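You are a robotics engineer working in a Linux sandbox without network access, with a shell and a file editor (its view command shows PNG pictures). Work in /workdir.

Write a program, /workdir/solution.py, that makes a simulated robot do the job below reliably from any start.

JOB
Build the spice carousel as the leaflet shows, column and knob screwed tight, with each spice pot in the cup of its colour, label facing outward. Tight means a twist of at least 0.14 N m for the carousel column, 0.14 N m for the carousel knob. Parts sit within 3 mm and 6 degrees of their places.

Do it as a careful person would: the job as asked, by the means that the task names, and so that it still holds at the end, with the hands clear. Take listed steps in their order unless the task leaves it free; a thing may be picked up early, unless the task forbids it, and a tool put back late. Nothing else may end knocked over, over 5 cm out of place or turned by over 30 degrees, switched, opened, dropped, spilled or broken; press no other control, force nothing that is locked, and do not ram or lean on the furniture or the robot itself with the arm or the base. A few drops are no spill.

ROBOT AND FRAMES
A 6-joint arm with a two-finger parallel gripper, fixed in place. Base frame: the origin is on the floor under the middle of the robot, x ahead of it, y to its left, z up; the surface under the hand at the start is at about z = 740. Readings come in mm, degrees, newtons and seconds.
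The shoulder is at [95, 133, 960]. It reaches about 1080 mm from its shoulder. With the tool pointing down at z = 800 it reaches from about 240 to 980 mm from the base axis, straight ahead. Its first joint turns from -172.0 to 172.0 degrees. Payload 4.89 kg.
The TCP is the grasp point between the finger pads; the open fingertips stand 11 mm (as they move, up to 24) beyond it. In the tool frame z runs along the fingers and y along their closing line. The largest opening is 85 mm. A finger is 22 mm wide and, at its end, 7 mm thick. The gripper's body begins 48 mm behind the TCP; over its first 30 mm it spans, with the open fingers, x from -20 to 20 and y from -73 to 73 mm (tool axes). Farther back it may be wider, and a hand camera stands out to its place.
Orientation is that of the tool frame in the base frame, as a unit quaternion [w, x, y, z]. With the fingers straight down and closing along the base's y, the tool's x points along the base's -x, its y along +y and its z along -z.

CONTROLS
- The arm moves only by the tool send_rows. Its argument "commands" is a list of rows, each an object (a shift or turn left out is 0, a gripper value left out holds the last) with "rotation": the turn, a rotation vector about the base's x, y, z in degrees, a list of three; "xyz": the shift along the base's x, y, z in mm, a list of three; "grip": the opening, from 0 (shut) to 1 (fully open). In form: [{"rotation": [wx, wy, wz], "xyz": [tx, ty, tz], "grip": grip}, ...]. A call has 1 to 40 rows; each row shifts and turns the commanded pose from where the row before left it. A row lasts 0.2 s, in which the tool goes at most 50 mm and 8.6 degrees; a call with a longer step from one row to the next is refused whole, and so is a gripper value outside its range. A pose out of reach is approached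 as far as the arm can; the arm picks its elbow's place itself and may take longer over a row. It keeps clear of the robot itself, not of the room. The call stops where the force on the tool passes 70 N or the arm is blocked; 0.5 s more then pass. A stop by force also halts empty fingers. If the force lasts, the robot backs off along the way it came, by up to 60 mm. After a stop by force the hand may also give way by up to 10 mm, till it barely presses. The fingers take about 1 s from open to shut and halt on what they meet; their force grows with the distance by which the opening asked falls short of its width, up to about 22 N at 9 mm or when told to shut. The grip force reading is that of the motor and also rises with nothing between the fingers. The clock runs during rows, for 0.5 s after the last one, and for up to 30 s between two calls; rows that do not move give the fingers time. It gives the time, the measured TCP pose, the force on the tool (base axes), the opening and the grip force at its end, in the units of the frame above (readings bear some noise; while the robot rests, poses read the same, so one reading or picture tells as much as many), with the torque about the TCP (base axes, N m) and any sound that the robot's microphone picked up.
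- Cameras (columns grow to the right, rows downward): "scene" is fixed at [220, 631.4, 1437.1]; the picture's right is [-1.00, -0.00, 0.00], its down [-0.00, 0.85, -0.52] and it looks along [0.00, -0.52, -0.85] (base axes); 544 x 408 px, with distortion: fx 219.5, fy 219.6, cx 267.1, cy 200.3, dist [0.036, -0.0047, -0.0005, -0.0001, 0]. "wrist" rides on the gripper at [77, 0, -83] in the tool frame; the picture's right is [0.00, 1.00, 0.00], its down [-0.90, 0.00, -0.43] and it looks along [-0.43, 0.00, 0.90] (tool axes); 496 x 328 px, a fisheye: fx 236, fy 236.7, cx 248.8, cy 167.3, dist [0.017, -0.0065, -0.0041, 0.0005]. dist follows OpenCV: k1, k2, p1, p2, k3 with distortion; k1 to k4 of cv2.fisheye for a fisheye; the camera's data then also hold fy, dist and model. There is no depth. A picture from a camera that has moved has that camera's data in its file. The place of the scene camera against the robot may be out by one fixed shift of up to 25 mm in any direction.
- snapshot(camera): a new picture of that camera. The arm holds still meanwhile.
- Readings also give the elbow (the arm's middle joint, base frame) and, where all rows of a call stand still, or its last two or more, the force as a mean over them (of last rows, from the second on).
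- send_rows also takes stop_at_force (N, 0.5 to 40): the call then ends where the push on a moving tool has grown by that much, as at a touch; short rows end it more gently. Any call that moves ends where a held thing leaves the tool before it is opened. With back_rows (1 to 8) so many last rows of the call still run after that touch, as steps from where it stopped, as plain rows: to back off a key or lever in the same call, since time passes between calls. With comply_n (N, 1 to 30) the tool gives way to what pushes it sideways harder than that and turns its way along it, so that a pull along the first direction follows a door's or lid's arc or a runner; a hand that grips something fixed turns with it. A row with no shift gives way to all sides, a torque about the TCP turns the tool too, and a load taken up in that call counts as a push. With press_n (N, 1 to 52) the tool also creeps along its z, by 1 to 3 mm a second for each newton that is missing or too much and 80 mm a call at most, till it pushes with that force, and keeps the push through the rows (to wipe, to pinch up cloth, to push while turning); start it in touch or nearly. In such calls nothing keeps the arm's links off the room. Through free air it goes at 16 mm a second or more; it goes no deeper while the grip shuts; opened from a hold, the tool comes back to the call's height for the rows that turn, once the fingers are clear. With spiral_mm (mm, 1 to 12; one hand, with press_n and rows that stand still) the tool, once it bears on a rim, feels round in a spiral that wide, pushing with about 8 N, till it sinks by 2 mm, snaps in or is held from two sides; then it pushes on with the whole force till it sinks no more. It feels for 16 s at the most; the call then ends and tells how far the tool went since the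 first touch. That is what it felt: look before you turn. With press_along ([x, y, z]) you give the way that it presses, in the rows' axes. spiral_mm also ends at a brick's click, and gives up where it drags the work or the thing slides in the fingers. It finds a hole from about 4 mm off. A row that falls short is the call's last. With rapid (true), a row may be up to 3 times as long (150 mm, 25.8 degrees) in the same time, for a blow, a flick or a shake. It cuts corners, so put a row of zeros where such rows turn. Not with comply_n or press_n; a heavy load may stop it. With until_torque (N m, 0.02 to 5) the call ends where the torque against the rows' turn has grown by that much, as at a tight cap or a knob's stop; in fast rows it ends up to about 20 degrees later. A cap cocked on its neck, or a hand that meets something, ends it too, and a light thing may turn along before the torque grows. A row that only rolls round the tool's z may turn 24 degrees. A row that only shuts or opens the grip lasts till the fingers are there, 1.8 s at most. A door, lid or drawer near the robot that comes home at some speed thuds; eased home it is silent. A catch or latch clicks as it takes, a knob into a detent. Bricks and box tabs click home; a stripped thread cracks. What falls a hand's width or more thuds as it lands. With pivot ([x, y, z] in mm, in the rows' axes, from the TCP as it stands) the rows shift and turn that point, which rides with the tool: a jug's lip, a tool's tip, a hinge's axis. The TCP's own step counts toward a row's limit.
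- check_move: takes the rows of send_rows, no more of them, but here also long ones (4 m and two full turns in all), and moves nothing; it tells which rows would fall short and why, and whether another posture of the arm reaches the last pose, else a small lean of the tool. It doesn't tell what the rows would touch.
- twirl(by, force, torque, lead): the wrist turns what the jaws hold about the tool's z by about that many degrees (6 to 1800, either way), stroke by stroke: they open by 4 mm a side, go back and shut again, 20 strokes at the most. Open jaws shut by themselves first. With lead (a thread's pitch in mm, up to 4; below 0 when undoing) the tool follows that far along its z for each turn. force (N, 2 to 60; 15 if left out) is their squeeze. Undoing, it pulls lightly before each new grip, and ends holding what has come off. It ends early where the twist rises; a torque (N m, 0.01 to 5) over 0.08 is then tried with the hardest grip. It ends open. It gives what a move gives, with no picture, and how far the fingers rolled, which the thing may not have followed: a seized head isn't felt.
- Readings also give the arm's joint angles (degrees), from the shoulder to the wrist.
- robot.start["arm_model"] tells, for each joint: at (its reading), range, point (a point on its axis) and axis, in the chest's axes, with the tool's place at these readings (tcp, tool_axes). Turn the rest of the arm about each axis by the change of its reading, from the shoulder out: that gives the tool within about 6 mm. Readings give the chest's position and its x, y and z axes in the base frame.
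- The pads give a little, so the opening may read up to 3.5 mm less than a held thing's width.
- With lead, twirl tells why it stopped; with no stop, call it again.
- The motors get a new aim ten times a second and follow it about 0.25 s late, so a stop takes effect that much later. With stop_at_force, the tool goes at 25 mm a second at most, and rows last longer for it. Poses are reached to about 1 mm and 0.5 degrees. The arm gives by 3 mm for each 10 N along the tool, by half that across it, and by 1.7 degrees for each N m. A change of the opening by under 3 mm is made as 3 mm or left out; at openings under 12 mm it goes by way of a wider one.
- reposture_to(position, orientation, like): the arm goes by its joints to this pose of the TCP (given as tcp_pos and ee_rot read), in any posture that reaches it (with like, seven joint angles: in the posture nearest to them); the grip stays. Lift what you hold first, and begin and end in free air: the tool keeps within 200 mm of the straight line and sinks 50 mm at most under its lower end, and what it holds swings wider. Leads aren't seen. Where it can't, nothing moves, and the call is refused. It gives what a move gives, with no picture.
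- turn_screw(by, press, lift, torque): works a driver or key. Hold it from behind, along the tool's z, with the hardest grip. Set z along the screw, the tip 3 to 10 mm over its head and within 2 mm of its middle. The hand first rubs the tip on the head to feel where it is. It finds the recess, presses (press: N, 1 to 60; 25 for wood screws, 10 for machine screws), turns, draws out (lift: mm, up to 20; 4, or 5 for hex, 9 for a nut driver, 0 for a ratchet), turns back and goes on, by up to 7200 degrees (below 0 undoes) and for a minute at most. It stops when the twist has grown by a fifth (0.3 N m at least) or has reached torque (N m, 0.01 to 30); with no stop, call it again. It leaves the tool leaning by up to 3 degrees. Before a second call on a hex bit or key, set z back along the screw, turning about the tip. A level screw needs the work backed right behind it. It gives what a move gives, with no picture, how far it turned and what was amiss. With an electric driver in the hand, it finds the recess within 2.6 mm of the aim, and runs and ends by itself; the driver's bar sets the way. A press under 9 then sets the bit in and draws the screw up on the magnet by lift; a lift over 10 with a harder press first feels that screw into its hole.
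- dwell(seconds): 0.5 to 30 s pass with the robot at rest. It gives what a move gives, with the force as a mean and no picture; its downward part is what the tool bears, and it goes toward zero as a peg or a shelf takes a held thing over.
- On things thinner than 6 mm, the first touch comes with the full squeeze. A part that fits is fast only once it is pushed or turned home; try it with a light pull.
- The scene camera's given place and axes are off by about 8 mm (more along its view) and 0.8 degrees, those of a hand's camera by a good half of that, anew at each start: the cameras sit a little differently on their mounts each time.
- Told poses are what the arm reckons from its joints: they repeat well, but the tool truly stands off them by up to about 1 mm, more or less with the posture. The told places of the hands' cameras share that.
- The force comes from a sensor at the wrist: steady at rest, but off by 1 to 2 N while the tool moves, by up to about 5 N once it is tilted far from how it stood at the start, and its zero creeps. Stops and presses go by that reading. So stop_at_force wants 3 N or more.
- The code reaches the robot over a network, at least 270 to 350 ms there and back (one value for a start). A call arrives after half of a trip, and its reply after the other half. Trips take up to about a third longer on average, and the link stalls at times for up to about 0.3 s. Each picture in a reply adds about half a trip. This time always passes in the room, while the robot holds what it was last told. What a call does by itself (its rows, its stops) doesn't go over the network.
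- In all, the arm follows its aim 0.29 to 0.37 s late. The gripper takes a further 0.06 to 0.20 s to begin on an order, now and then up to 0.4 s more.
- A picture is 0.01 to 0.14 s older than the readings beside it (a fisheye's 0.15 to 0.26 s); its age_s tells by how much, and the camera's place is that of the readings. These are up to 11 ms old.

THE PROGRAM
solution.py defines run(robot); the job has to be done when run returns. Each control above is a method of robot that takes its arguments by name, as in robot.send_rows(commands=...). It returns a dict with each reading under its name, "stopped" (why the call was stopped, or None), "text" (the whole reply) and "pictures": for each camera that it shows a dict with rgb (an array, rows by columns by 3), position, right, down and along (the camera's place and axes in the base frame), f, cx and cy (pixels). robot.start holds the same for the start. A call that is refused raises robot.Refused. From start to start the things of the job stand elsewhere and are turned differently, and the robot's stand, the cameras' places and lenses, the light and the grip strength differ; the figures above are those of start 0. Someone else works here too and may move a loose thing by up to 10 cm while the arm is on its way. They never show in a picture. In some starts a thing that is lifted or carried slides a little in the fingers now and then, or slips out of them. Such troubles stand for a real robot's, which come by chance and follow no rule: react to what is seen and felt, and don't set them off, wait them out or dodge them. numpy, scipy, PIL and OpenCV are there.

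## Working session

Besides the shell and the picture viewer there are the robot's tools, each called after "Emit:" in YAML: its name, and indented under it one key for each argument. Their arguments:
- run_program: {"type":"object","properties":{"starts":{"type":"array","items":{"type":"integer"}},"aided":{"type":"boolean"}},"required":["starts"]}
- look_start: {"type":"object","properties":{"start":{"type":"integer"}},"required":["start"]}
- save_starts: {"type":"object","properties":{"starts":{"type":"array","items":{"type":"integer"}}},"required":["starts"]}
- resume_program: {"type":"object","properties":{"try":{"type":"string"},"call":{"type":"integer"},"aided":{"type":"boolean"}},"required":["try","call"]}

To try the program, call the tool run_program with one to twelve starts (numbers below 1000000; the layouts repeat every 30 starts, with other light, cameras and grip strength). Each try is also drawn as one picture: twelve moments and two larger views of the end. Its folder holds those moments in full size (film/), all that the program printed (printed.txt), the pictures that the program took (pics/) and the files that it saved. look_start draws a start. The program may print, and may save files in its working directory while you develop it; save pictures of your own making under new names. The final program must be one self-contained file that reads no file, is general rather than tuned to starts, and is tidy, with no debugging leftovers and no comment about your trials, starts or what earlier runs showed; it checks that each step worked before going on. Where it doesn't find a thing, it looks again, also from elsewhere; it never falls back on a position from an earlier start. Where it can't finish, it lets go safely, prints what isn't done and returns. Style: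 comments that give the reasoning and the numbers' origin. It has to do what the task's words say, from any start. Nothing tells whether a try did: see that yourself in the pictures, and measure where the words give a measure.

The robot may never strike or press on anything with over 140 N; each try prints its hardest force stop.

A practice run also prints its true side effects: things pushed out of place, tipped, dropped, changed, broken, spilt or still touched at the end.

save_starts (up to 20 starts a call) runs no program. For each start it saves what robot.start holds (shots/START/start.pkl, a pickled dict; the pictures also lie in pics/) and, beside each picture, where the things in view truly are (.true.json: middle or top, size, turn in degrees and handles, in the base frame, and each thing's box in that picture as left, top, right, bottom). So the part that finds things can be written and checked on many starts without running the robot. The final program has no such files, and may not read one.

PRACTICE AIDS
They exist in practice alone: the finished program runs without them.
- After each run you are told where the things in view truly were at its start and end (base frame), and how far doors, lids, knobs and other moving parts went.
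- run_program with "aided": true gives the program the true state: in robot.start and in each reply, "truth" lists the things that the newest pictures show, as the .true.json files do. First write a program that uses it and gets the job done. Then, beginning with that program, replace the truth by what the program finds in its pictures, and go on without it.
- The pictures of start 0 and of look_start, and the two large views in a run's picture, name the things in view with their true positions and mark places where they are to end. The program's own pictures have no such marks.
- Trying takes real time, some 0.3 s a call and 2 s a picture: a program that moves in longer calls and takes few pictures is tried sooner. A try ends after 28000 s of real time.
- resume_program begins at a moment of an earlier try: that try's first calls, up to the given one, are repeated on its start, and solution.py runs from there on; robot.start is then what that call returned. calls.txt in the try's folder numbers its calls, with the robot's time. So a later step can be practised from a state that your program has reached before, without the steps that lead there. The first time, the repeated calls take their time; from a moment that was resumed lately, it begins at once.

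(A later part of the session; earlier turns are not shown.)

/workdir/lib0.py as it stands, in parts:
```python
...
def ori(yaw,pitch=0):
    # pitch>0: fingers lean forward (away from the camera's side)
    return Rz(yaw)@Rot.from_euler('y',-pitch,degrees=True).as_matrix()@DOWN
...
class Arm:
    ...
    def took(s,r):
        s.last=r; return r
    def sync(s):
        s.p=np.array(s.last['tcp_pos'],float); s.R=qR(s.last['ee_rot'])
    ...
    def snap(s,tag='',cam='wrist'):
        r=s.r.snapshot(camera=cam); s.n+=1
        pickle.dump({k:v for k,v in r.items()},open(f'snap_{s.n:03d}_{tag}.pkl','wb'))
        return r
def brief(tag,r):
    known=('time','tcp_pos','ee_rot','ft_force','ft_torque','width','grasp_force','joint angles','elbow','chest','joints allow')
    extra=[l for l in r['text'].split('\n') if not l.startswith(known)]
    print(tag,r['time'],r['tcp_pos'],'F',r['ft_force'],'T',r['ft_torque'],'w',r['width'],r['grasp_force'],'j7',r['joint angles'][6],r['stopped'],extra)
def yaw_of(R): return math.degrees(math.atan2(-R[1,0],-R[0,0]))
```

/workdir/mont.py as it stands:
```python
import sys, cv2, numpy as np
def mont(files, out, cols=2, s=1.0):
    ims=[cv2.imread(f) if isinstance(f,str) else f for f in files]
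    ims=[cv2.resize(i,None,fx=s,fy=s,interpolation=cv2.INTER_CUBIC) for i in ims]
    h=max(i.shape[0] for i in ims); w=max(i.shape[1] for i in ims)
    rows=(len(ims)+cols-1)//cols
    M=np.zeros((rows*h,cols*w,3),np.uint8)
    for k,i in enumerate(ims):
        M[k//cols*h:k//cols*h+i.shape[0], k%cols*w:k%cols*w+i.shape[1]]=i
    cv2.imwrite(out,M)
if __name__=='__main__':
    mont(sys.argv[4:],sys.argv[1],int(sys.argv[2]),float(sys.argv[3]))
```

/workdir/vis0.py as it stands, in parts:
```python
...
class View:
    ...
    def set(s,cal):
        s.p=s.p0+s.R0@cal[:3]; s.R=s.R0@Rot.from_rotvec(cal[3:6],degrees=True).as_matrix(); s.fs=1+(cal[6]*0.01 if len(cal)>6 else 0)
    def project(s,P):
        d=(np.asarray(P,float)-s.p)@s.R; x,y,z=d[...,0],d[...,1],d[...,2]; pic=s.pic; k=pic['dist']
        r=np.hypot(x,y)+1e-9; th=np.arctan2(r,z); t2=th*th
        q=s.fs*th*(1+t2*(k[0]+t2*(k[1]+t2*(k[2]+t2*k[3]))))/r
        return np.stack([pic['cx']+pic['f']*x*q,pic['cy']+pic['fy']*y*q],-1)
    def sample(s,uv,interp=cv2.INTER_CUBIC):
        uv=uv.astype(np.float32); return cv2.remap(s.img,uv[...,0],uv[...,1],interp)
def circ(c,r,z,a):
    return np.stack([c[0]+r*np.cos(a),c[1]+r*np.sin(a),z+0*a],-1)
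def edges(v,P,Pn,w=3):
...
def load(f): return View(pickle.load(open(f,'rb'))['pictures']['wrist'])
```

Emit:
run_program:
  starts: [1]

```text
start 1: the program crashed; ended at 70 s after 51 calls; force stops 0; side effects: none; picture: runs/007_start1/film.png
truly, at the start (base frame, mm): carousel base middle [529.0, 403.0, 773.0], turned -46.0 degrees; thrust bearing middle [131.0, 521.0, 744.0], turned 170.0 degrees; black carousel wheel middle [303.0, 450.0, 755.0], turned -69.0 degrees; chilli pot middle [425.0, 581.0, 777.0], turned -20.0 degrees; curry pot middle [803.0, 154.0, 777.0], turned 45.0 degrees; pepper pot middle [187.0, 609.0, 777.0], turned 175.0 degrees; salt pot middle [774.0, -47.0, 777.0], turned -33.0 degrees; thrust bearing middle [791.0, 44.0, 744.0], turned -97.0 degrees; white carousel wheel middle [592.0, 132.0, 755.0], turned 149.0 degrees; five spice pot middle [894.0, 61.0, 777.0], turned 139.0 degrees; garlic pot middle [360.0, 714.0, 777.0], turned 74.0 degrees; cumin pot middle [237.0, 697.0, 777.0], turned -161.0 degrees; ginger pot middle [735.0, 310.0, 777.0], turned -178.0 degrees; carousel column middle [662.0, 327.0, 801.0], turned -35.0 degrees; carousel knob middle [428.0, 270.0, 758.0], turned 102.0 degrees; leaflet middle [632.0, 604.0, 873.0], turned -40.0 degrees
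truly, at the end (base frame, mm): carousel base middle [529.0, 403.0, 773.0], turned -46.0 degrees; thrust bearing middle [131.0, 521.0, 744.0], turned 170.0 degrees; black carousel wheel middle [303.0, 450.0, 755.0], turned -69.0 degrees; chilli pot middle [425.0, 581.0, 777.0], turned -20.0 degrees; curry pot middle [803.0, 154.0, 777.0], turned 45.0 degrees; pepper pot middle [187.0, 609.0, 777.0], turned 175.0 degrees; salt pot middle [774.0, -47.0, 777.0], turned -33.0 degrees; white carousel wheel middle [592.0, 132.0, 755.0], turned 149.0 degrees; garlic pot middle [360.0, 714.0, 777.0], turned 74.0 degrees; cumin pot middle [237.0, 697.0, 777.0], turned -161.0 degrees; ginger pot middle [735.0, 310.0, 777.0], turned -178.0 degrees; carousel column middle [662.0, 327.0, 801.0], turned -35.0 degrees; carousel knob middle [428.0, 270.0, 758.0], turned 102.0 degrees
 0. 0.] 26.8
L1 err [0.56 0.25 0.4 ] [0. 0. 0.] 28.3
L1 err [0.35 0.3  0.07] [0. 0. 0.] 29.8
L0.5 err [-0.15  0.05  0.46] [0. 0. 0.] 31.2
L0.5 err [-0.18  0.04  0.65] [0. 0. 0.] 32.7
L0.5 err [-0.42  0.43  0.46] [0. 0. 0.] 34.2
L0.5 err [0.54 0.4  0.16] [0. 0. 0.] 35.7
turn err [-0.2   0.53  0.4 ] [-0.31 -0.18 -0.1 ] 37.3
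  still err [-0.1   0.63 -0.1 ] [-0.22 -0.05  0.01] 38.6
  down4 err [0.1  0.43 0.5 ] [-0.22 -0.05  0.01] 39.9
  down4 err [-0.1   0.63  0.  ] [-0.22 -0.05  0.01] 41.1
turn err [-0.21  0.19 -0.34] [ 0.11 -0.23  0.34] 42.6
  still err [-0.31  0.39 -0.14] [-0.   -0.23 -0.23] 43.9
  down4 err [-0.31  0.29 -0.14] [-0.   -0.23 -0.23] 45.2
  down4 err [-0.21  0.39  0.26] [-0.   -0.23 -0.23] 46.5
turn err [-0.41  0.71  0.02] [-0.16  0.2   0.01] 48.0
  still err [-0.11  0.61  0.02] [0.09 0.14 0.01] 49.2
  down4 err [ 0.19  0.41 -0.08] [0.09 0.14 0.01] 50.5
  down4 err [-0.11  0.71 -0.08] [0.09 0.14 0.01] 51.8
turn err [-0.13  0.42 -0.4 ] [ 0.23  0.23 -0.11] 53.2
  still err [ 0.07  0.62 -0.4 ] [0.23 0.23 0.11] 54.5
  down4 err [ 0.07  0.72 -0.4 ] [0.23 0.23 0.11] 55.8
  down4 err [-0.23  0.62 -0.2 ] [0.23 0.23 0.11] 57.2
turn err [-0.7   0.54 -0.39] [ 0.07 -0.34  0.24] 58.6
  still err [ 0.3   0.54 -0.19] [ 0.02 -0.11  0.13] 60.0
  down4 err [ 0.2   0.44 -0.49] [ 0.02 -0.11  0.13] 61.3
  down4 err [ 0.1   0.14 -0.09] [ 0.05 -0.22  0.13] 62.6
far err [0.   0.54 0.01] [0.1  0.05 0.01] 64.3
  b [ 0.87 -1.47  0.  ] [-0.02 -0.07 -0.01]
far err [ 0.2   1.14 -0.59] [-0.16  0.03  0.02] 66.5
  b [ 0.95 -1.57  0.26] [ 0.15  0.06 -0.  ]
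far err [-0.1   0.94 -0.59] [ 0.08  0.09 -0.16] 68.6
  b [ 1.04 -1.63  0.16] [ 0.03  0.07 -0.07]
Traceback (most recent call last):
  File "solution.py", line 61, in run
    r=rows('far',[[0,40,0]]*3,[[0,0,8]]*3) if i<3 else rows('far',[[30,-40,-10]]*3,[[0,0,-24]]*3)
                                                       ~~~~^^^^^^^^^^^^^^^^^^^^^^^^^^^^^^^^^^^^^^
  File "solution.py", line 47, in rows
    r=robot.send_rows(commands=rs+[{}]*still); P=P+np.sum(ds,0)
Refused: row 1 steps farther than a row can; nothing moved
```

```bash
cd /workdir; cat runs/007_start1/printed.txt | head -40
```

```text
L40 err [0.49 0.47 0.36] [0. 0. 0.] 1.3
L40 err [0.28 0.32 0.08] [0.11 0.   0.  ] 2.8
L40 err [ 0.36  0.54 -0.31] [0.   0.11 0.  ] 4.3
L40 err [ 0.19 -0.03  0.25] [0. 0. 0.] 5.8
L10 err [ 0.56  0.32 -0.14] [0. 0. 0.] 7.3
L10 err [ 0.03 -0.   -0.49] [0. 0. 0.] 8.8
L10 err [-0.37  0.02 -0.01] [0. 0. 0.] 10.3
L10 err [ 0.01 -0.26 -0.41] [0. 0. 0.] 11.8
L4 err [ 0.15 -0.3   0.75] [0. 0. 0.] 13.3
L4 err [ 0.46  0.48 -0.12] [0. 0. 0.] 14.8
L4 err [0.2  0.09 0.3 ] [0. 0. 0.] 16.3
L4 err [0.26 0.47 0.43] [0. 0. 0.] 17.8
L2 err [-0.1   0.17 -0.12] [0. 0. 0.] 19.3
L2 err [-0.02 -0.29  0.33] [0. 0. 0.] 20.8
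L2 err [ 0.17 -0.17 -0.34] [0. 0. 0.] 22.4
L2 err [ 0.08 -0.04  0.08] [0. 0. 0.] 23.8
L1 err [ 0.28  0.1  -0.24] [0. 0. 0.] 25.3
L1 err [-0.36  0.3   0.01] [0. 0. 0.] 26.8
L1 err [0.56 0.25 0.4 ] [0. 0. 0.] 28.3
L1 err [0.35 0.3  0.07] [0. 0. 0.] 29.8
L0.5 err [-0.15  0.05  0.46] [0. 0. 0.] 31.2
L0.5 err [-0.18  0.04  0.65] [0. 0. 0.] 32.7
L0.5 err [-0.42  0.43  0.46] [0. 0. 0.] 34.2
L0.5 err [0.54 0.4  0.16] [0. 0. 0.] 35.7
turn err [-0.2   0.53  0.4 ] [-0.31 -0.18 -0.1 ] 37.3
  still err [-0.1   0.63 -0.1 ] [-0.22 -0.05  0.01] 38.6
  down4 err [0.1  0.43 0.5 ] [-0.22 -0.05  0.01] 39.9
  down4 err [-0.1   0.63  0.  ] [-0.22 -0.05  0.01] 41.1
turn err [-0.21  0.19 -0.34] [ 0.11 -0.23  0.34] 42.6
  still err [-0.31  0.39 -0.14] [-0.   -0.23 -0.23] 43.9
  down4 err [-0.31  0.29 -0.14] [-0.   -0.23 -0.23] 45.2
  down4 err [-0.21  0.39  0.26] [-0.   -0.23 -0.23] 46.5
turn err [-0.41  0.71  0.02] [-0.16  0.2   0.01] 48.0
  still err [-0.11  0.61  0.02] [0.09 0.14 0.01] 49.2
  down4 err [ 0.19  0.41 -0.08] [0.09 0.14 0.01] 50.5
  down4 err [-0.11  0.71 -0.08] [0.09 0.14 0.01] 51.8
turn err [-0.13  0.42 -0.4 ] [ 0.23  0.23 -0.11] 53.2
  still err [ 0.07  0.62 -0.4 ] [0.23 0.23 0.11] 54.5
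  down4 err [ 0.07  0.72 -0.4 ] [0.23 0.23 0.11] 55.8
  down4 err [-0.23  0.62 -0.2 ] [0.23 0.23 0.11] 57.2
```

```bash
cd /workdir; tail -3 runs/006_start1/calls.txt; cat lib0.py > solution.py; cat >> solution.py <<'E'
def run(robot):
    a=Arm(robot)
E
cat lib0.py > solution.py; cat >> solution.py <<'E'
def show(r,*names):
    for t in r['truth']:
        if any(n in t['name'] for n in names): print('     ',t['name'],t['centre'],t['yaw'],t['tilt'],t['foot_top_z'])
def run(robot):
    a=Arm(robot)
    def rows(tag,rs,**kw):
        r=a.took(robot.send_rows(commands=rs,**kw)); a.sync(); brief(tag,r); return r
    rows('centre',[{}]*5,comply_n=1)
    r=rows('down',[{'xyz':[0,0,-1]}]*10,stop_at_force=6)
    show(a.snap('a'),'column','base','black')
    for i in range(8):
        r=robot.twirl(by=360,force=20,torque=0.2,lead=1.25); brief('twirl',r); print(r.keys())
        show(a.snap('a'),'column','base','black')
E
```

```text
95 140.0 s send_rows
96 141.3 s dwell
97 141.5 s snapshot
```

Emit:
resume_program:
  try: "006_start1"
  call: 96
  aided: true

```text
start 1: the program ran to its end; ended at 325 s after 19 calls; force stops 0; side effects: none; picture: runs/008_start1/film.png
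truly, at the start (base frame, mm): carousel base middle [529.0, 403.0, 773.0], turned -46.0 degrees; thrust bearing middle [131.0, 521.0, 744.0], turned 170.0 degrees; black carousel wheel middle [303.0, 450.0, 755.0], turned -69.0 degrees; chilli pot middle [425.0, 581.0, 777.0], turned -20.0 degrees; curry pot middle [803.0, 154.0, 777.0], turned 45.0 degrees; pepper pot middle [187.0, 609.0, 777.0], turned 175.0 degrees; salt pot middle [774.0, -47.0, 777.0], turned -33.0 degrees; thrust bearing middle [791.0, 44.0, 744.0], turned -97.0 degrees; white carousel wheel middle [592.0, 132.0, 755.0], turned 149.0 degrees; five spice pot middle [894.0, 61.0, 777.0], turned 139.0 degrees; garlic pot middle [360.0, 714.0, 777.0], turned 74.0 degrees; cumin pot middle [237.0, 697.0, 777.0], turned -161.0 degrees; ginger pot middle [735.0, 310.0, 777.0], turned -178.0 degrees; carousel column middle [662.0, 327.0, 801.0], turned -35.0 degrees; carousel knob middle [428.0, 270.0, 758.0], turned 102.0 degrees; leaflet middle [632.0, 604.0, 873.0], turned -40.0 degrees
truly, at the end (base frame, mm): black carousel wheel middle [528.0, 402.0, 778.0], turned -69.0 degrees; chilli pot middle [425.0, 581.0, 777.0], turned -20.0 degrees; curry pot middle [803.0, 154.0, 777.0], turned 45.0 degrees; pepper pot middle [187.0, 609.0, 777.0], turned 175.0 degrees; salt pot middle [774.0, -47.0, 777.0], turned -33.0 degrees; thrust bearing middle [791.0, 44.0, 744.0], turned -97.0 degrees; white carousel wheel middle [592.0, 132.0, 755.0], turned 149.0 degrees; five spice pot middle [894.0, 61.0, 777.0], turned 139.0 degrees; garlic pot middle [360.0, 714.0, 777.0], turned 74.0 degrees; cumin pot middle [237.0, 697.0, 777.0], turned -161.0 degrees; ginger pot middle [735.0, 310.0, 777.0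], turned -178.0 degrees; carousel column middle [529.0, 403.0, 856.0], turned -35.0 degrees; carousel knob middle [428.0, 270.0, 758.0], turned 102.0 degrees; leaflet middle [632.0, 604.0, 873.0], turned -40.0 degrees
orce', 'ft_torque', 'width', 'grasp_force', 'joint angles', 'elbow', 'chest position', 'chest axes', 'fingers rolled', 'strokes', 'truth', 'pictures'])
      carousel base [529.0, 403.0, 773.0] -46.0 0 [740.0, 806.0]
      black carousel wheel [528.0, 402.0, 778.0] -69.0 0 [763.0, 793.0]
      carousel column [529.0, 403.0, 856.0] -32.0 0 [794.0, 917.0]
twirl 298.2 [528.4, 402.5, 875.6] F [0.3, -0.1, 0.1] T [0.01, 0.06, 0.0] w 38.7 0.1 j7 5.4 the twist at the wrist rose to the torque asked for ['mean force: [0.63, -0.28, 0.24]', 'fingers rolled: 1.0', 'strokes: 2', 'stopped: the twist at the wrist rose to the torque asked for']
dict_keys(['stopped', 'text', 'time', 'tcp_pos', 'ee_rot', 'ft_force', 'mean force', 'ft_torque', 'width', 'grasp_force', 'joint angles', 'elbow', 'chest position', 'chest axes', 'fingers rolled', 'strokes', 'truth', 'pictures'])
      carousel base [529.0, 403.0, 773.0] -46.0 0 [740.0, 806.0]
      black carousel wheel [528.0, 402.0, 778.0] -69.0 0 [763.0, 793.0]
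      carousel column [529.0, 403.0, 856.0] -33.0 0 [794.0, 917.0]
twirl 311.3 [528.4, 402.6, 875.6] F [0.7, 0.0, 0.6] T [0.01, 0.08, 0.02] w 38.7 0.0 j7 6.7 the twist at the wrist rose to the torque asked for ['mean force: [0.62, -0.26, 0.48]', 'fingers rolled: 1.0', 'strokes: 2', 'stopped: the twist at the wrist rose to the torque asked for']
dict_keys(['stopped', 'text', 'time', 'tcp_pos', 'ee_rot', 'ft_force', 'mean force', 'ft_torque', 'width', 'grasp_force', 'joint angles', 'elbow', 'chest position', 'chest axes', 'fingers rolled', 'strokes', 'truth', 'pictures'])
      carousel base [529.0, 403.0, 773.0] -46.0 0 [740.0, 806.0]
      black carousel wheel [528.0, 402.0, 778.0] -69.0 0 [763.0, 793.0]
      carousel column [529.0, 403.0, 856.0] -34.0 0 [794.0, 917.0]
twirl 324.4 [528.4, 402.6, 875.7] F [0.4, -0.1, 0.0] T [0.04, 0.07, -0.02] w 38.7 0.1 j7 8.4 the twist at the wrist rose to the torque asked for ['mean force: [0.49, -0.01, 0.07]', 'fingers rolled: 1.0', 'strokes: 2', 'stopped: the twist at the wrist rose to the torque asked for']
dict_keys(['stopped', 'text', 'time', 'tcp_pos', 'ee_rot', 'ft_force', 'mean force', 'ft_torque', 'width', 'grasp_force', 'joint angles', 'elbow', 'chest position', 'chest axes', 'fingers rolled', 'strokes', 'truth', 'pictures'])
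      carousel base [529.0, 403.0, 773.0] -46.0 0 [740.0, 806.0]
      black carousel wheel [528.0, 402.0, 778.0] -69.0 0 [763.0, 793.0]
      carousel column [529.0, 403.0, 856.0] -35.0 0 [794.0, 917.0]
```

```bash
cd /workdir; cat runs/008*/printed.txt | cut -c1-700 | grep -v dict_keys | head -24
```

```text
centre 143.1 [529.0, 402.6, 880.5] F [0.4, 7.6, -2.2] T [-0.18, -0.01, 0.05] w 25.5 41.5 j7 8.0 None ['mean force: [0.39, 7.15, -2.14]']
down 144.9 [529.0, 402.7, 880.4] F [-1.3, 4.2, -0.2] T [-0.04, 0.0, 0.05] w 25.5 41.6 j7 8.0 stopped in row 5: the force on the tool changed by as much as was asked; the commanded pose now lies on the row's line, as far along as the tool got ["stopped in row 5: the force on the tool changed by as much as was asked; the commanded pose now lies on the row's line, as far along as the tool got"]
      carousel base [529.0, 403.0, 773.0] -46.0 0 [740.0, 806.0]
      black carousel wheel [528.0, 402.0, 778.0] -69.0 0 [763.0, 793.0]
      carousel column [529.0, 403.0, 861.0] -35.0 0 [799.0, 922.0]
twirl 174.5 [529.2, 403.0, 879.0] F [0.4, 0.0, 0.4] T [-0.02, 0.07, 0.0] w 38.7 0.0 j7 8.2 None ['mean force: [0.38, -0.41, 0.64]', 'fingers rolled: 360.0', 'strokes: 4']
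      carousel base [529.0, 403.0, 773.0] -46.0 0 [740.0, 806.0]
      black carousel wheel [528.0, 402.0, 778.0] -69.0 0 [763.0, 793.0]
      carousel column [529.0, 403.0, 859.0] -36.0 0 [798.0, 921.0]
twirl 204.5 [528.1, 402.4, 877.5] F [0.3, -0.8, 0.0] T [0.12, 0.04, 0.01] w 38.7 0.0 j7 8.4 None ['mean force: [0.52, -0.54, 0.11]', 'fingers rolled: 360.0', 'strokes: 4']
      carousel base [529.0, 403.0, 773.0] -46.0 0 [740.0, 806.0]
      black carousel wheel [528.0, 402.0, 778.0] -69.0 0 [763.0, 793.0]
      carousel column [529.0, 403.0, 858.0] -36.0 0 [797.0, 920.0]
twirl 235.0 [528.4, 402.3, 876.3] F [1.6, -0.9, 0.6] T [0.13, 0.23, 0.03] w 38.7 0.1 j7 8.7 None ['mean force: [1.16, -0.63, 0.49]', 'fingers rolled: 360.0', 'strokes: 4']
      carousel base [529.0, 403.0, 773.0] -46.0 0 [740.0, 806.0]
      black carousel wheel [528.0, 402.0, 778.0] -69.0 0 [763.0, 793.0]
      carousel column [529.0, 403.0, 857.0] -36.0 0 [795.0, 918.0]
twirl 271.9 [528.3, 402.5, 875.5] F [0.7, 0.1, 0.3] T [-0.01, 0.1, 0.02] w 38.7 0.1 j7 1.3 the twist at the wrist rose to the torque asked for ['mean force: [0.78, -0.11, 0.2]', 'fingers rolled: 322.0', 'strokes: 5', 'stopped: the twist at the wrist rose to the torque asked for']
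      carousel base [529.0, 403.0, 773.0] -46.0 0 [740.0, 806.0]
      black carousel wheel [528.0, 402.0, 778.0] -69.0 0 [763.0, 793.0]
      carousel column [529.0, 403.0, 856.0] -31.0 0 [794.0, 917.0]
twirl 285.1 [528.3, 402.5, 875.6] F [0.6, -0.7, 0.6] T [0.09, 0.09, 0.0] w 38.7 0.0 j7 2.9 the twist at the wrist rose to the torque asked for ['mean force: [0.73, -0.65, 0.43]', 'fingers rolled: 1.0', 'strokes: 2', 'stopped: the twist at the wrist rose to the torque asked for']
      carousel base [529.0, 403.0, 773.0] -46.0 0 [740.0, 806.0]
      black carousel wheel [528.0, 402.0, 778.0] -69.0 0 [763.0, 793.0]
```

```bash
cd /workdir; cat runs/008*/calls.txt | tail -22 | head -14; cat lib0.py > solution.py; cat >> solution.py <<'E'
def show(r,*names):
    for t in r['truth']:
        if any(n in t['name'] for n in names): print('     ',t['name'],t['centre'],t['yaw'],t['tilt'],t['foot_top_z'])
def run(robot):
    a=Arm(robot)
    def rows(tag,rs,**kw):
        r=a.took(robot.send_rows(commands=rs,**kw)); a.sync(); return r
    def tq(tag):
        t=[robot.dwell(seconds=0.5) for i in range(3)]
        print(tag,np.mean([x['ft_torque'][2] for x in t]).round(3),t[0]['joint angles'][6],t[0].get('sound'))
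    tq('open'); rows('c',[{'grip':0}]); tq('shut')
    for i in range(16):
        r=rows('t',[{'rotation':[0,0,-2.0]}]); tq('cw'); 
        if 'sound' in r['text'] or 'crack' in r['text']: print(r['text'])
        if i%4==3: show(a.snap('a'),'column','base')
E
```

```text
94 135.8 s snapshot
95 140.0 s send_rows
96 141.3 s dwell
97 143.1 s send_rows
98 144.9 s send_rows
99 145.2 s snapshot
100 174.5 s twirl
101 174.8 s snapshot
102 204.5 s twirl
103 204.8 s snapshot
104 235.0 s twirl
105 235.3 s snapshot
106 271.9 s twirl
107 272.2 s snapshot
```

Emit:
resume_program:
  try: "008_start1"
  call: 106
  aided: true

```text
start 1: the program ran to its end; ended at 364 s after 75 calls; force stops 0; side effects: spinner column is still touched; picture: runs/009_start1/film.png
truly, at the start (base frame, mm): carousel base middle [529.0, 403.0, 773.0], turned -46.0 degrees; thrust bearing middle [131.0, 521.0, 744.0], turned 170.0 degrees; black carousel wheel middle [303.0, 450.0, 755.0], turned -69.0 degrees; chilli pot middle [425.0, 581.0, 777.0], turned -20.0 degrees; curry pot middle [803.0, 154.0, 777.0], turned 45.0 degrees; pepper pot middle [187.0, 609.0, 777.0], turned 175.0 degrees; salt pot middle [774.0, -47.0, 777.0], turned -33.0 degrees; thrust bearing middle [791.0, 44.0, 744.0], turned -97.0 degrees; white carousel wheel middle [592.0, 132.0, 755.0], turned 149.0 degrees; five spice pot middle [894.0, 61.0, 777.0], turned 139.0 degrees; garlic pot middle [360.0, 714.0, 777.0], turned 74.0 degrees; cumin pot middle [237.0, 697.0, 777.0], turned -161.0 degrees; ginger pot middle [735.0, 310.0, 777.0], turned -178.0 degrees; carousel column middle [662.0, 327.0, 801.0], turned -35.0 degrees; carousel knob middle [428.0, 270.0, 758.0], turned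 102.0 degrees; leaflet middle [632.0, 604.0, 873.0], turned -40.0 degrees
truly, at the end (base frame, mm): black carousel wheel middle [528.0, 402.0, 778.0], turned -69.0 degrees; chilli pot middle [425.0, 581.0, 777.0], turned -20.0 degrees; curry pot middle [803.0, 154.0, 777.0], turned 45.0 degrees; pepper pot middle [187.0, 609.0, 777.0], turned 175.0 degrees; salt pot middle [774.0, -47.0, 777.0], turned -33.0 degrees; thrust bearing middle [791.0, 44.0, 744.0], turned -97.0 degrees; white carousel wheel middle [592.0, 132.0, 755.0], turned 149.0 degrees; five spice pot middle [894.0, 61.0, 777.0], turned 139.0 degrees; garlic pot middle [360.0, 714.0, 777.0], turned 74.0 degrees; cumin pot middle [237.0, 697.0, 777.0], turned -161.0 degrees; ginger pot middle [735.0, 310.0, 777.0], turned -178.0 degrees; carousel column middle [529.0, 403.0, 856.0], turned -35.0 degrees; carousel knob middle [428.0, 270.0, 758.0], turned 102.0 degrees; leaflet middle [632.0, 604.0, 873.0], turned -40.0 degrees
open 0.02 1.3 None
shut 0.027 1.2 None
cw 0.233 2.9 None
cw 0.237 4.9 None
cw 0.253 6.7 None
cw 0.347 8.6 None
      carousel column [529.0, 403.0, 856.0] -35.0 0 [794.0, 917.0]
cw 0.41 10.5 None
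cw 0.35 12.7 None
cw 0.33 14.7 None
cw 0.293 16.8 None
      carousel column [529.0, 403.0, 856.0] -35.0 0 [794.0, 917.0]
cw 0.247 19.1 None
cw 0.227 21.1 None
cw 0.177 23.1 None
cw 0.097 25.4 None
      carousel column [529.0, 403.0, 856.0] -35.0 0 [794.0, 917.0]
cw 0.163 27.2 None
cw 0.23 29.2 None
cw 0.27 30.8 None
cw 0.417 33.0 None
      carousel column [529.0, 403.0, 856.0] -35.0 0 [794.0, 917.0]
```

```bash
cd /workdir; cat > t.py <<'E'
from vis0 import *
from mont import mont
np.set_printoptions(suppress=True,precision=2,linewidth=200)
fs=sorted(glob.glob('runs/005_start1/snap*')); V=[load(f) for f in fs]
x=np.load('cal5.npy')
for v in V: v.set(x[:6])
A=np.linspace(0,2*np.pi,90,endpoint=False)
def fitc(vs,x0,side=0):
    # side: 0 all, +1 only far half, -1 near half
    x=np.array(x0,float)
    for w in (3,2,1.5):
        M=[]
        for v in vs:
            P=circ(x,x[2],x[3],A); m,n,ok=edges(v,P,circ(x,x[2],x[3],A+.01),w)
            d=(v.p0[:2]-P[:,:2]); near=(d*np.stack([np.cos(A),np.sin(A)],1)).sum(1)
            if side>0: ok&=near<-3
            if side<0: ok&=near>3
            M.append((v,A[ok],m[ok],n[ok]))
        o=least_squares(lambda x:np.concatenate([((v.project(circ(x,x[2],x[3],a))-m)*n).sum(1) for v,a,m,n in M]),x,loss='cauchy',f_scale=w/6); x=o.x
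    return x,np.median(abs(o.fun)).round(2)
def top(v,c,hw,z,s):
    u,w=np.meshgrid(np.arange(-hw,hw,1/s),np.arange(hw,-hw,-1/s))
    im=v.sample(v.project(np.stack([c[0]+u,c[1]+w,z+0*u],-1)))
    im=(np.clip(im/255,0,1)**0.7*255).astype(np.uint8)[...,::-1].copy()
    for uu in range(-hw,hw,5): 
        cv2.line(im,(int((uu+hw)*s),0),(int((uu+hw)*s),10 if uu%10 else 20),(0,0,255)); cv2.line(im,(0,int((uu+hw)*s)),(10 if uu%10 else 20,int((uu+hw)*s)),(0,0,255))
    return im
for c,yaw,vs in ((x[10:12],-69,[V[i] for i in (6,7,8)]),(x[14:16],149,[V[i] for i in (14,15,16,17)])):
    for k in range(4):
        a=np.radians(yaw+90*k); cc=c+68*np.array([np.cos(a),np.sin(a)])
        o,e=fitc(vs,[*cc,27,758],1); i,e2=fitc(vs,[*o[:2],23.5,o[3]],-1)
        print(k,o,e,np.linalg.norm(o[:2]-c).round(2),np.degrees(np.arctan2(*(o[:2]-c)[::-1])).round(1),i,e2)
print('lid',fitc([V[12],V[13]],[187.7,607.7,21,812]))
mont([top(V[6],x[10:12],100,758,3),top(V[14],x[14:16],100,758,3),top(V[12],(187.7,607.7),30,813,10),top(V[4],(428.9,268.5),30,775,10),top(V[10],(131.9,519.5),30,749,10),top(V[18],(662.9,325.5),30,810,10)],'v/a.png',3)
E
python3 t.py
```

```text
0 [328.22 387.68  26.21 760.3 ] 0.12 65.68 -68.2 [328.16 387.55  22.84 759.71] 0.2
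1 [367.52 471.47  25.48 757.92] 0.27 67.61 19.7 [365.33 471.01  24.58 759.92] 0.28
2 [279.91 509.9   26.34 759.82] 0.17 65.74 111.4 [280.14 509.72  22.35 753.88] 0.31
3 [242.79 424.76  26.14 760.67] 0.14 65.59 -158.6 [242.18 425.92  24.18 754.7 ] 0.19
0 [536.32 164.78  26.35 759.62] 0.14 65.82 148.9 [536.3  164.55  22.64 758.93] 0.17
1 [558.6   74.48  26.41 759.84] 0.2 65.82 -121.2 [558.66  74.28  22.7  759.03] 0.22
2 [650.53  97.25  27.07 755.91] 0.3 66.87 -30.1 [647.1   97.38  23.66 759.12] 0.32
3 [627.39 187.13  27.17 756.29] 0.41 66.17 58.4 [627.26 186.09  23.95 758.13] 0.46
lid (array([187.76, 607.25,  20.79, 813.57]), np.float64(0.3))
```

View /workdir/v/a.png

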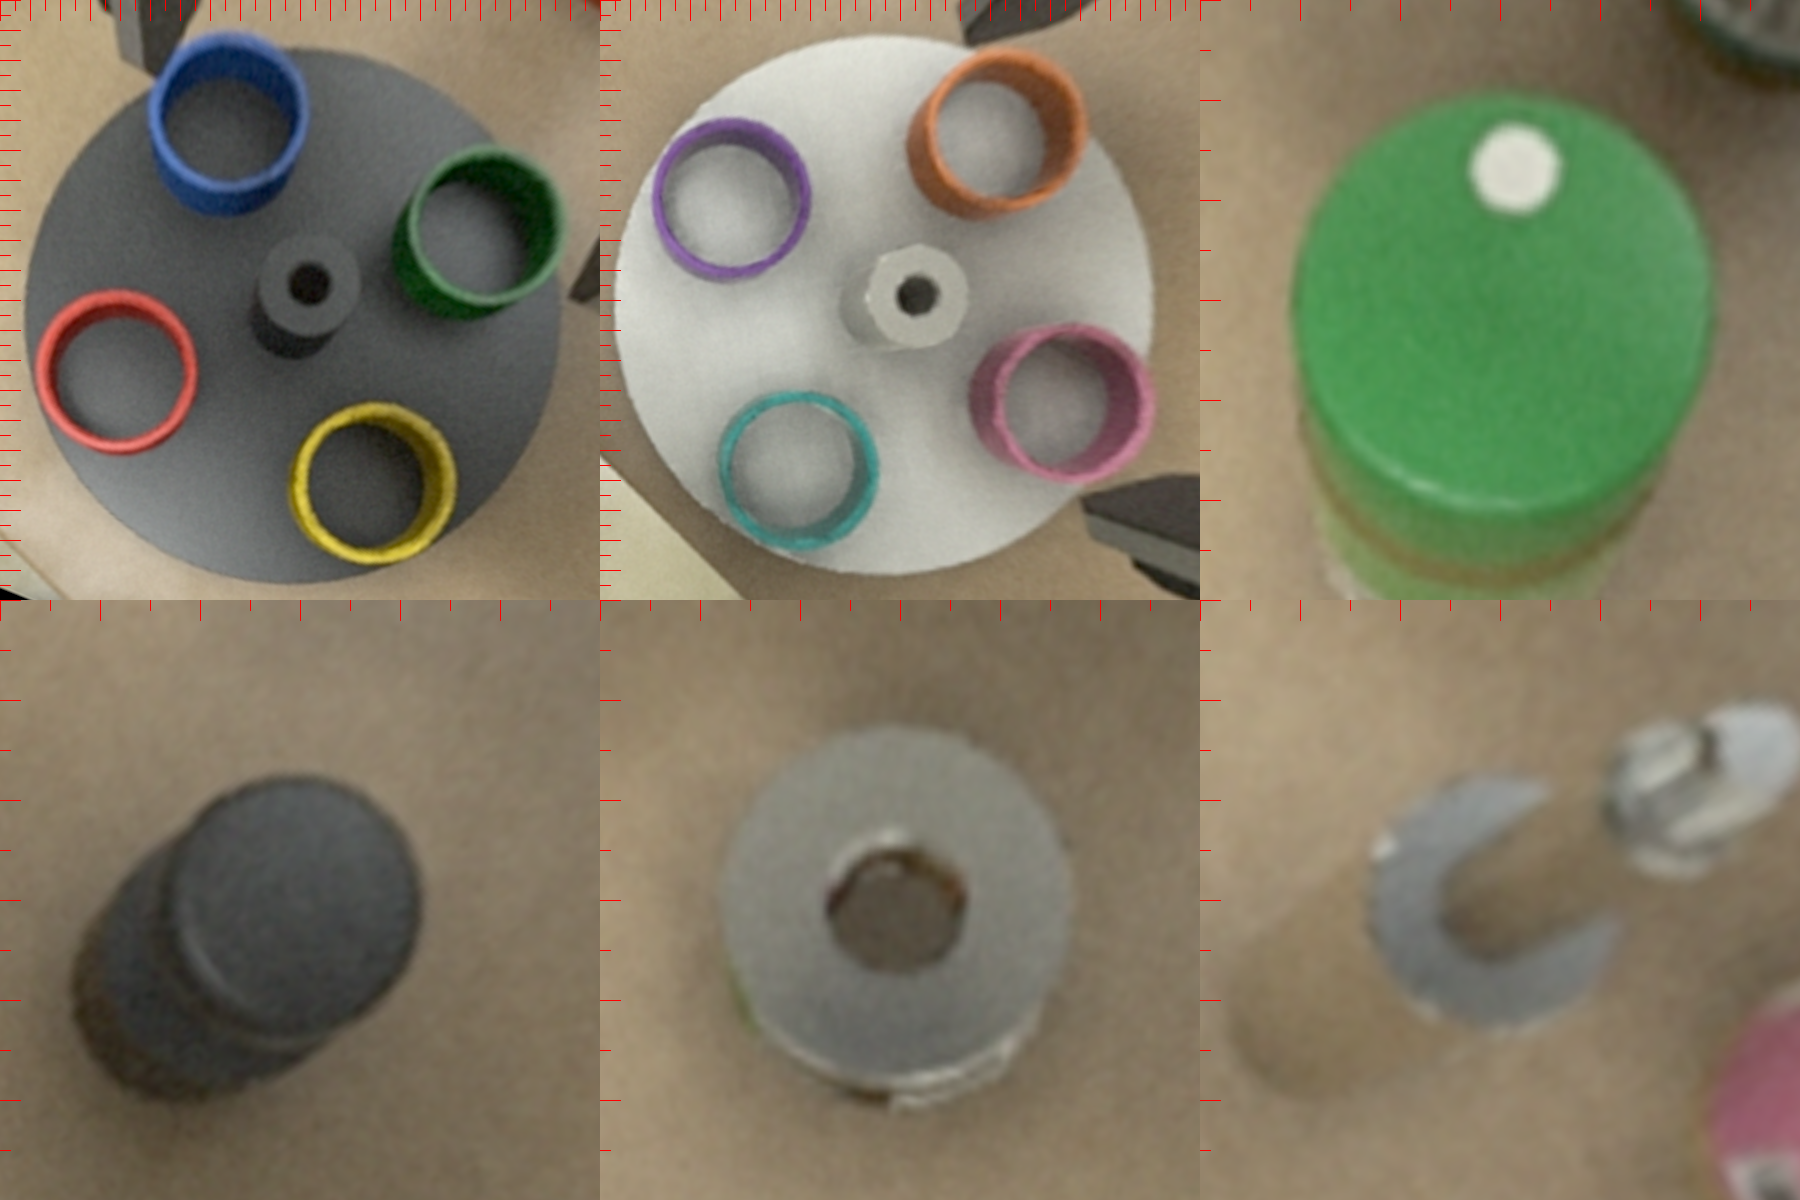

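```bash
cd /workdir; cat lib0.py > solution.py; cat >> solution.py <<'E'
def show(r,*names):
    for t in r['truth']:
        if any(n in t['name'] for n in names): print('     ',t['name'],t['centre'],t['yaw'],t['tilt'],t['foot_top_z'])
def brief(tag,r): print(tag,r['time'],r['tcp_pos'],'F',r['ft_force'],'T',r['ft_torque'],'w',r['width'],'j7',r['joint angles'][6],(r['stopped'] or '')[:60])
def run(robot):
    a=Arm(robot); T={}
    def rows(tag,rs,**kw):
        r=a.took(robot.send_rows(commands=rs,**kw)); a.sync(); brief(tag,r); return r
    def snap(tag):
        r=a.snap(tag)
        for t in r['truth']:
            if 'bearing' not in t['name'] or t['centre'][0]>700: T[t['name']]=t
        return r
    def mv(p,yaw=None,grip=None):
        p=np.array(p,float); a.sync(); y0=yaw_of(a.R); j=a.last['joint angles']
        if yaw is None: yaw=y0
        az=math.degrees(math.atan2(p[1],p[0]-60))-13
        cur=j[0]-j[6]; y0+=360*round((cur-y0)/360); yaw+=360*round((az-yaw)/360)
        w=yaw-y0; n=max(1,math.ceil(abs(w)/8),math.ceil(np.linalg.norm(p-a.p)/45))
        lvl=Rot.from_matrix(ori(y0)@a.R.T).as_rotvec(degrees=True)
        rs=[{'xyz':list((p-a.p)/n),'rotation':[0,0,w/n]} for i in range(n)]; rs[0]['rotation']=list(lvl+[0,0,w/n])
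        if grip is not None: rs[0]['grip']=grip/85
        while rs: a.took(robot.send_rows(commands=rs[:40])); rs=rs[40:]
        a.sync()
        if a.last['stopped']: brief('STOP',a.last)
    B=np.array([528.7,402.6])
    def seat(z):
        r=rows('down',[{'xyz':[0,0,-2]}]*35,stop_at_force=4)
        if r['tcp_pos'][2]>z+2.5:
            rows('spiral',[{}]*5,press_n=8,spiral_mm=3)
            r=rows('down',[{'xyz':[0,0,-2]}]*35,stop_at_force=4)
    mv([*B,990]); snap('col_done')
    def pots(names,wheel,zt,safe):
        for k,n in enumerate(names):
            mv([a.p[0],a.p[1],safe]); 
            c=dict(chilli=(425,581),curry=(803,154),pepper=(187,609),salt=(774,-47),five=(894,61),garlic=(360,714),cumin=(237,697),ginger=(735,310))[n.split()[0]]
            mv([*c,safe],None,56); snap('pot'); t=T[n]; c=t['centre'][:2]
            mv([*c,safe],t['yaw']+90); mv([*c,850]); snap('pot_pre'); mv([*c,807]); rows('close',[{'grip':0}])
            mv([*c,safe]); snap('pot_held')
            mv([*B,safe]); snap('over'); ang=T[wheel]['yaw']+90*k; cc=B+66*np.array([math.cos(math.radians(ang)),math.sin(math.radians(ang))])
            mv([*cc,safe],ang+180); mv([*cc,zt+67+28]); snap('pot_over'); seat(zt+67); rows('open',[{'grip':56/85}])
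            mv([*cc,safe]); show(snap('pot_done'),n,wheel)
    pots(['curry pot','pepper pot','salt pot','chilli pot'],'black carousel wheel',768,1000)
    c=(791,44); mv([*c,1000],0,50); mv([*c,765]); rows('close',[{'grip':0}]); mv([*c,970]); mv([*B,970],T['black carousel wheel']['yaw']+135); mv([*B,947]); snap('be_over'); seat(889); rows('open',[{'grip':50/85}])
    mv([*B,980]); snap('be_done'); c=T['white carousel wheel']['centre'][:2]
    mv([*c,980],149+45-180); snap('ww'); c=T['white carousel wheel']['centre'][:2]; mv([*c,900]); mv([*c,772]); rows('close',[{'grip':0}]); mv([*c,970]); snap('ww_held')
    mv([*B,970],T['black carousel wheel']['yaw']+45+90); mv([*B,955]); seat(905); rows('open',[{'grip':46/85}]); mv([*B,980]); show(snap('ww_done'),'wheel','bearing')
    c=T['carousel knob']['centre'][:2]; mv([*c,980],30); snap('knob'); c=T['carousel knob']['centre'][:2]; mv([*c,768]); rows('close',[{'grip':0}]); mv([*c,970]); snap('knob_held')
    mv([*B,970]); mv([*B,950]); snap('knob_over'); rows('down',[{'xyz':[0,0,-1]}]*25,stop_at_force=4); show(snap('knob_down'),'knob')
    r=a.took(robot.twirl(by=1800,force=20,torque=0.28,lead=1.25)); brief('twirl',r); print(r['fingers rolled']); show(snap('knob'),'knob','wheel','base')
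    pots(['garlic pot','cumin pot','ginger pot','five spice pot'],'white carousel wheel',878,1040)
E
```

```text
(no output)
```

Emit:
resume_program:
  try: "008_start1"
  call: 106
  aided: true

```text
start 1: the program ran to its end; ended at 731 s after 197 calls; force stops 0; side effects: none; picture: runs/010_start1/film.png
truly, at the start (base frame, mm): carousel base middle [529.0, 403.0, 773.0], turned -46.0 degrees; thrust bearing middle [131.0, 521.0, 744.0], turned 170.0 degrees; black carousel wheel middle [303.0, 450.0, 755.0], turned -69.0 degrees; chilli pot middle [425.0, 581.0, 777.0], turned -20.0 degrees; curry pot middle [803.0, 154.0, 777.0], turned 45.0 degrees; pepper pot middle [187.0, 609.0, 777.0], turned 175.0 degrees; salt pot middle [774.0, -47.0, 777.0], turned -33.0 degrees; thrust bearing middle [791.0, 44.0, 744.0], turned -97.0 degrees; white carousel wheel middle [592.0, 132.0, 755.0], turned 149.0 degrees; five spice pot middle [894.0, 61.0, 777.0], turned 139.0 degrees; garlic pot middle [360.0, 714.0, 777.0], turned 74.0 degrees; cumin pot middle [237.0, 697.0, 777.0], turned -161.0 degrees; ginger pot middle [735.0, 310.0, 777.0], turned -178.0 degrees; carousel column middle [662.0, 327.0, 801.0], turned -35.0 degrees; carousel knob middle [428.0, 270.0, 758.0], turned 102.0 degrees; leaflet middle [632.0, 604.0, 873.0], turned -40.0 degrees
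truly, at the end (base frame, mm): 
0.8] F [0.1, 0.0, 1.2] T [-0.06, 0.08, 0.0] w 0.0 j7 -38.7 stopped in row 3: the force on the tool changed by as much a
open 461.8 [526.4, 406.5, 940.3] F [0.3, 1.0, 0.7] T [-0.12, 0.07, 0.0] w 50.1 j7 -38.7 
close 470.6 [591.7, 132.0, 772.0] F [0.2, 0.3, 0.8] T [-0.03, 0.12, -0.02] w 31.5 j7 -14.2 
down 481.5 [528.9, 403.0, 934.7] F [0.3, -0.6, -0.7] T [-0.05, 0.14, 0.0] w 31.5 j7 -38.6 stopped in row 13: the force on the tool changed by as much 
spiral 490.2 [528.9, 401.9, 896.8] F [0.3, 1.2, 0.7] T [-0.03, 0.07, 0.0] w 31.2 j7 -38.5 stopped in row 5: it sank and bears again, or is held from t
down 491.7 [528.9, 401.8, 896.8] F [0.6, 0.5, 0.4] T [-0.03, 0.09, -0.02] w 31.2 j7 -38.4 stopped in row 3: the force on the tool changed by as much a
open 492.9 [528.9, 401.8, 896.9] F [0.2, 0.7, 0.4] T [-0.09, 0.04, -0.01] w 45.6 j7 -38.4 
close 500.6 [427.7, 270.2, 768.6] F [0.5, 0.1, 1.1] T [0.0, 0.1, 0.03] w 29.7 j7 -10.5 
down 509.2 [528.6, 402.6, 941.4] F [2.6, 3.6, 0.3] T [0.04, 0.14, -0.01] w 29.7 j7 -1.6 stopped in row 11: the force on the tool changed by as much 
twirl 573.9 [528.8, 402.9, 939.2] F [0.9, 0.2, 0.7] T [-0.04, 0.15, -0.02] w 44.4 j7 148.4 
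1050.0
close 592.8 [360.5, 713.3, 806.8] F [0.6, 0.1, 0.9] T [-0.03, 0.07, -0.01] w 44.1 j7 -106.8 
down 609.9 [468.7, 376.8, 935.3] F [0.7, 0.4, 1.3] T [-0.05, 0.12, 0.01] w 43.5 j7 5.4 stopped in row 21: the force on the tool changed by as much 
open 611.4 [468.7, 376.8, 935.3] F [0.7, 0.9, 1.2] T [-0.12, 0.14, 0.02] w 56.4 j7 5.4 
close 628.2 [236.8, 698.1, 808.1] F [0.4, 0.8, 1.3] T [-0.13, 0.08, 0.01] w 44.1 j7 137.0 
down 646.9 [554.4, 342.4, 936.0] F [1.3, 0.8, 1.4] T [-0.09, 0.17, 0.0] w 44.1 j7 -90.8 stopped in row 21: the force on the tool changed by as much 
open 648.3 [554.4, 342.4, 936.1] F [1.0, 1.0, 1.2] T [-0.16, 0.15, 0.0] w 56.4 j7 -90.8 
close 665.5 [735.1, 309.5, 807.2] F [0.8, 0.9, 1.1] T [-0.12, 0.15, 0.01] w 44.1 j7 102.1 
down 686.6 [589.7, 428.6, 936.1] F [1.3, 0.9, 2.0] T [-0.1, 0.21, 0.02] w 44.1 j7 -175.2 stopped in row 21: the force on the tool changed by as much 
open 687.9 [589.7, 428.6, 936.1] F [1.2, 1.2, 1.6] T [-0.17, 0.19, 0.01] w 56.4 j7 -175.2 
close 710.4 [893.7, 61.2, 807.7] F [0.8, 0.9, 1.2] T [-0.17, 0.16, 0.02] w 44.1 j7 125.9 
down 727.1 [502.7, 463.7, 937.0] F [1.7, 0.9, 0.7] T [-0.21, 0.2, 0.02] w 43.5 j7 101.4 stopped in row 21: the force on the tool changed by as much 
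open 728.6 [502.7, 463.7, 936.9] F [1.2, 1.3, 0.3] T [-0.17, 0.19, 0.02] w 56.4 j7 101.4
```

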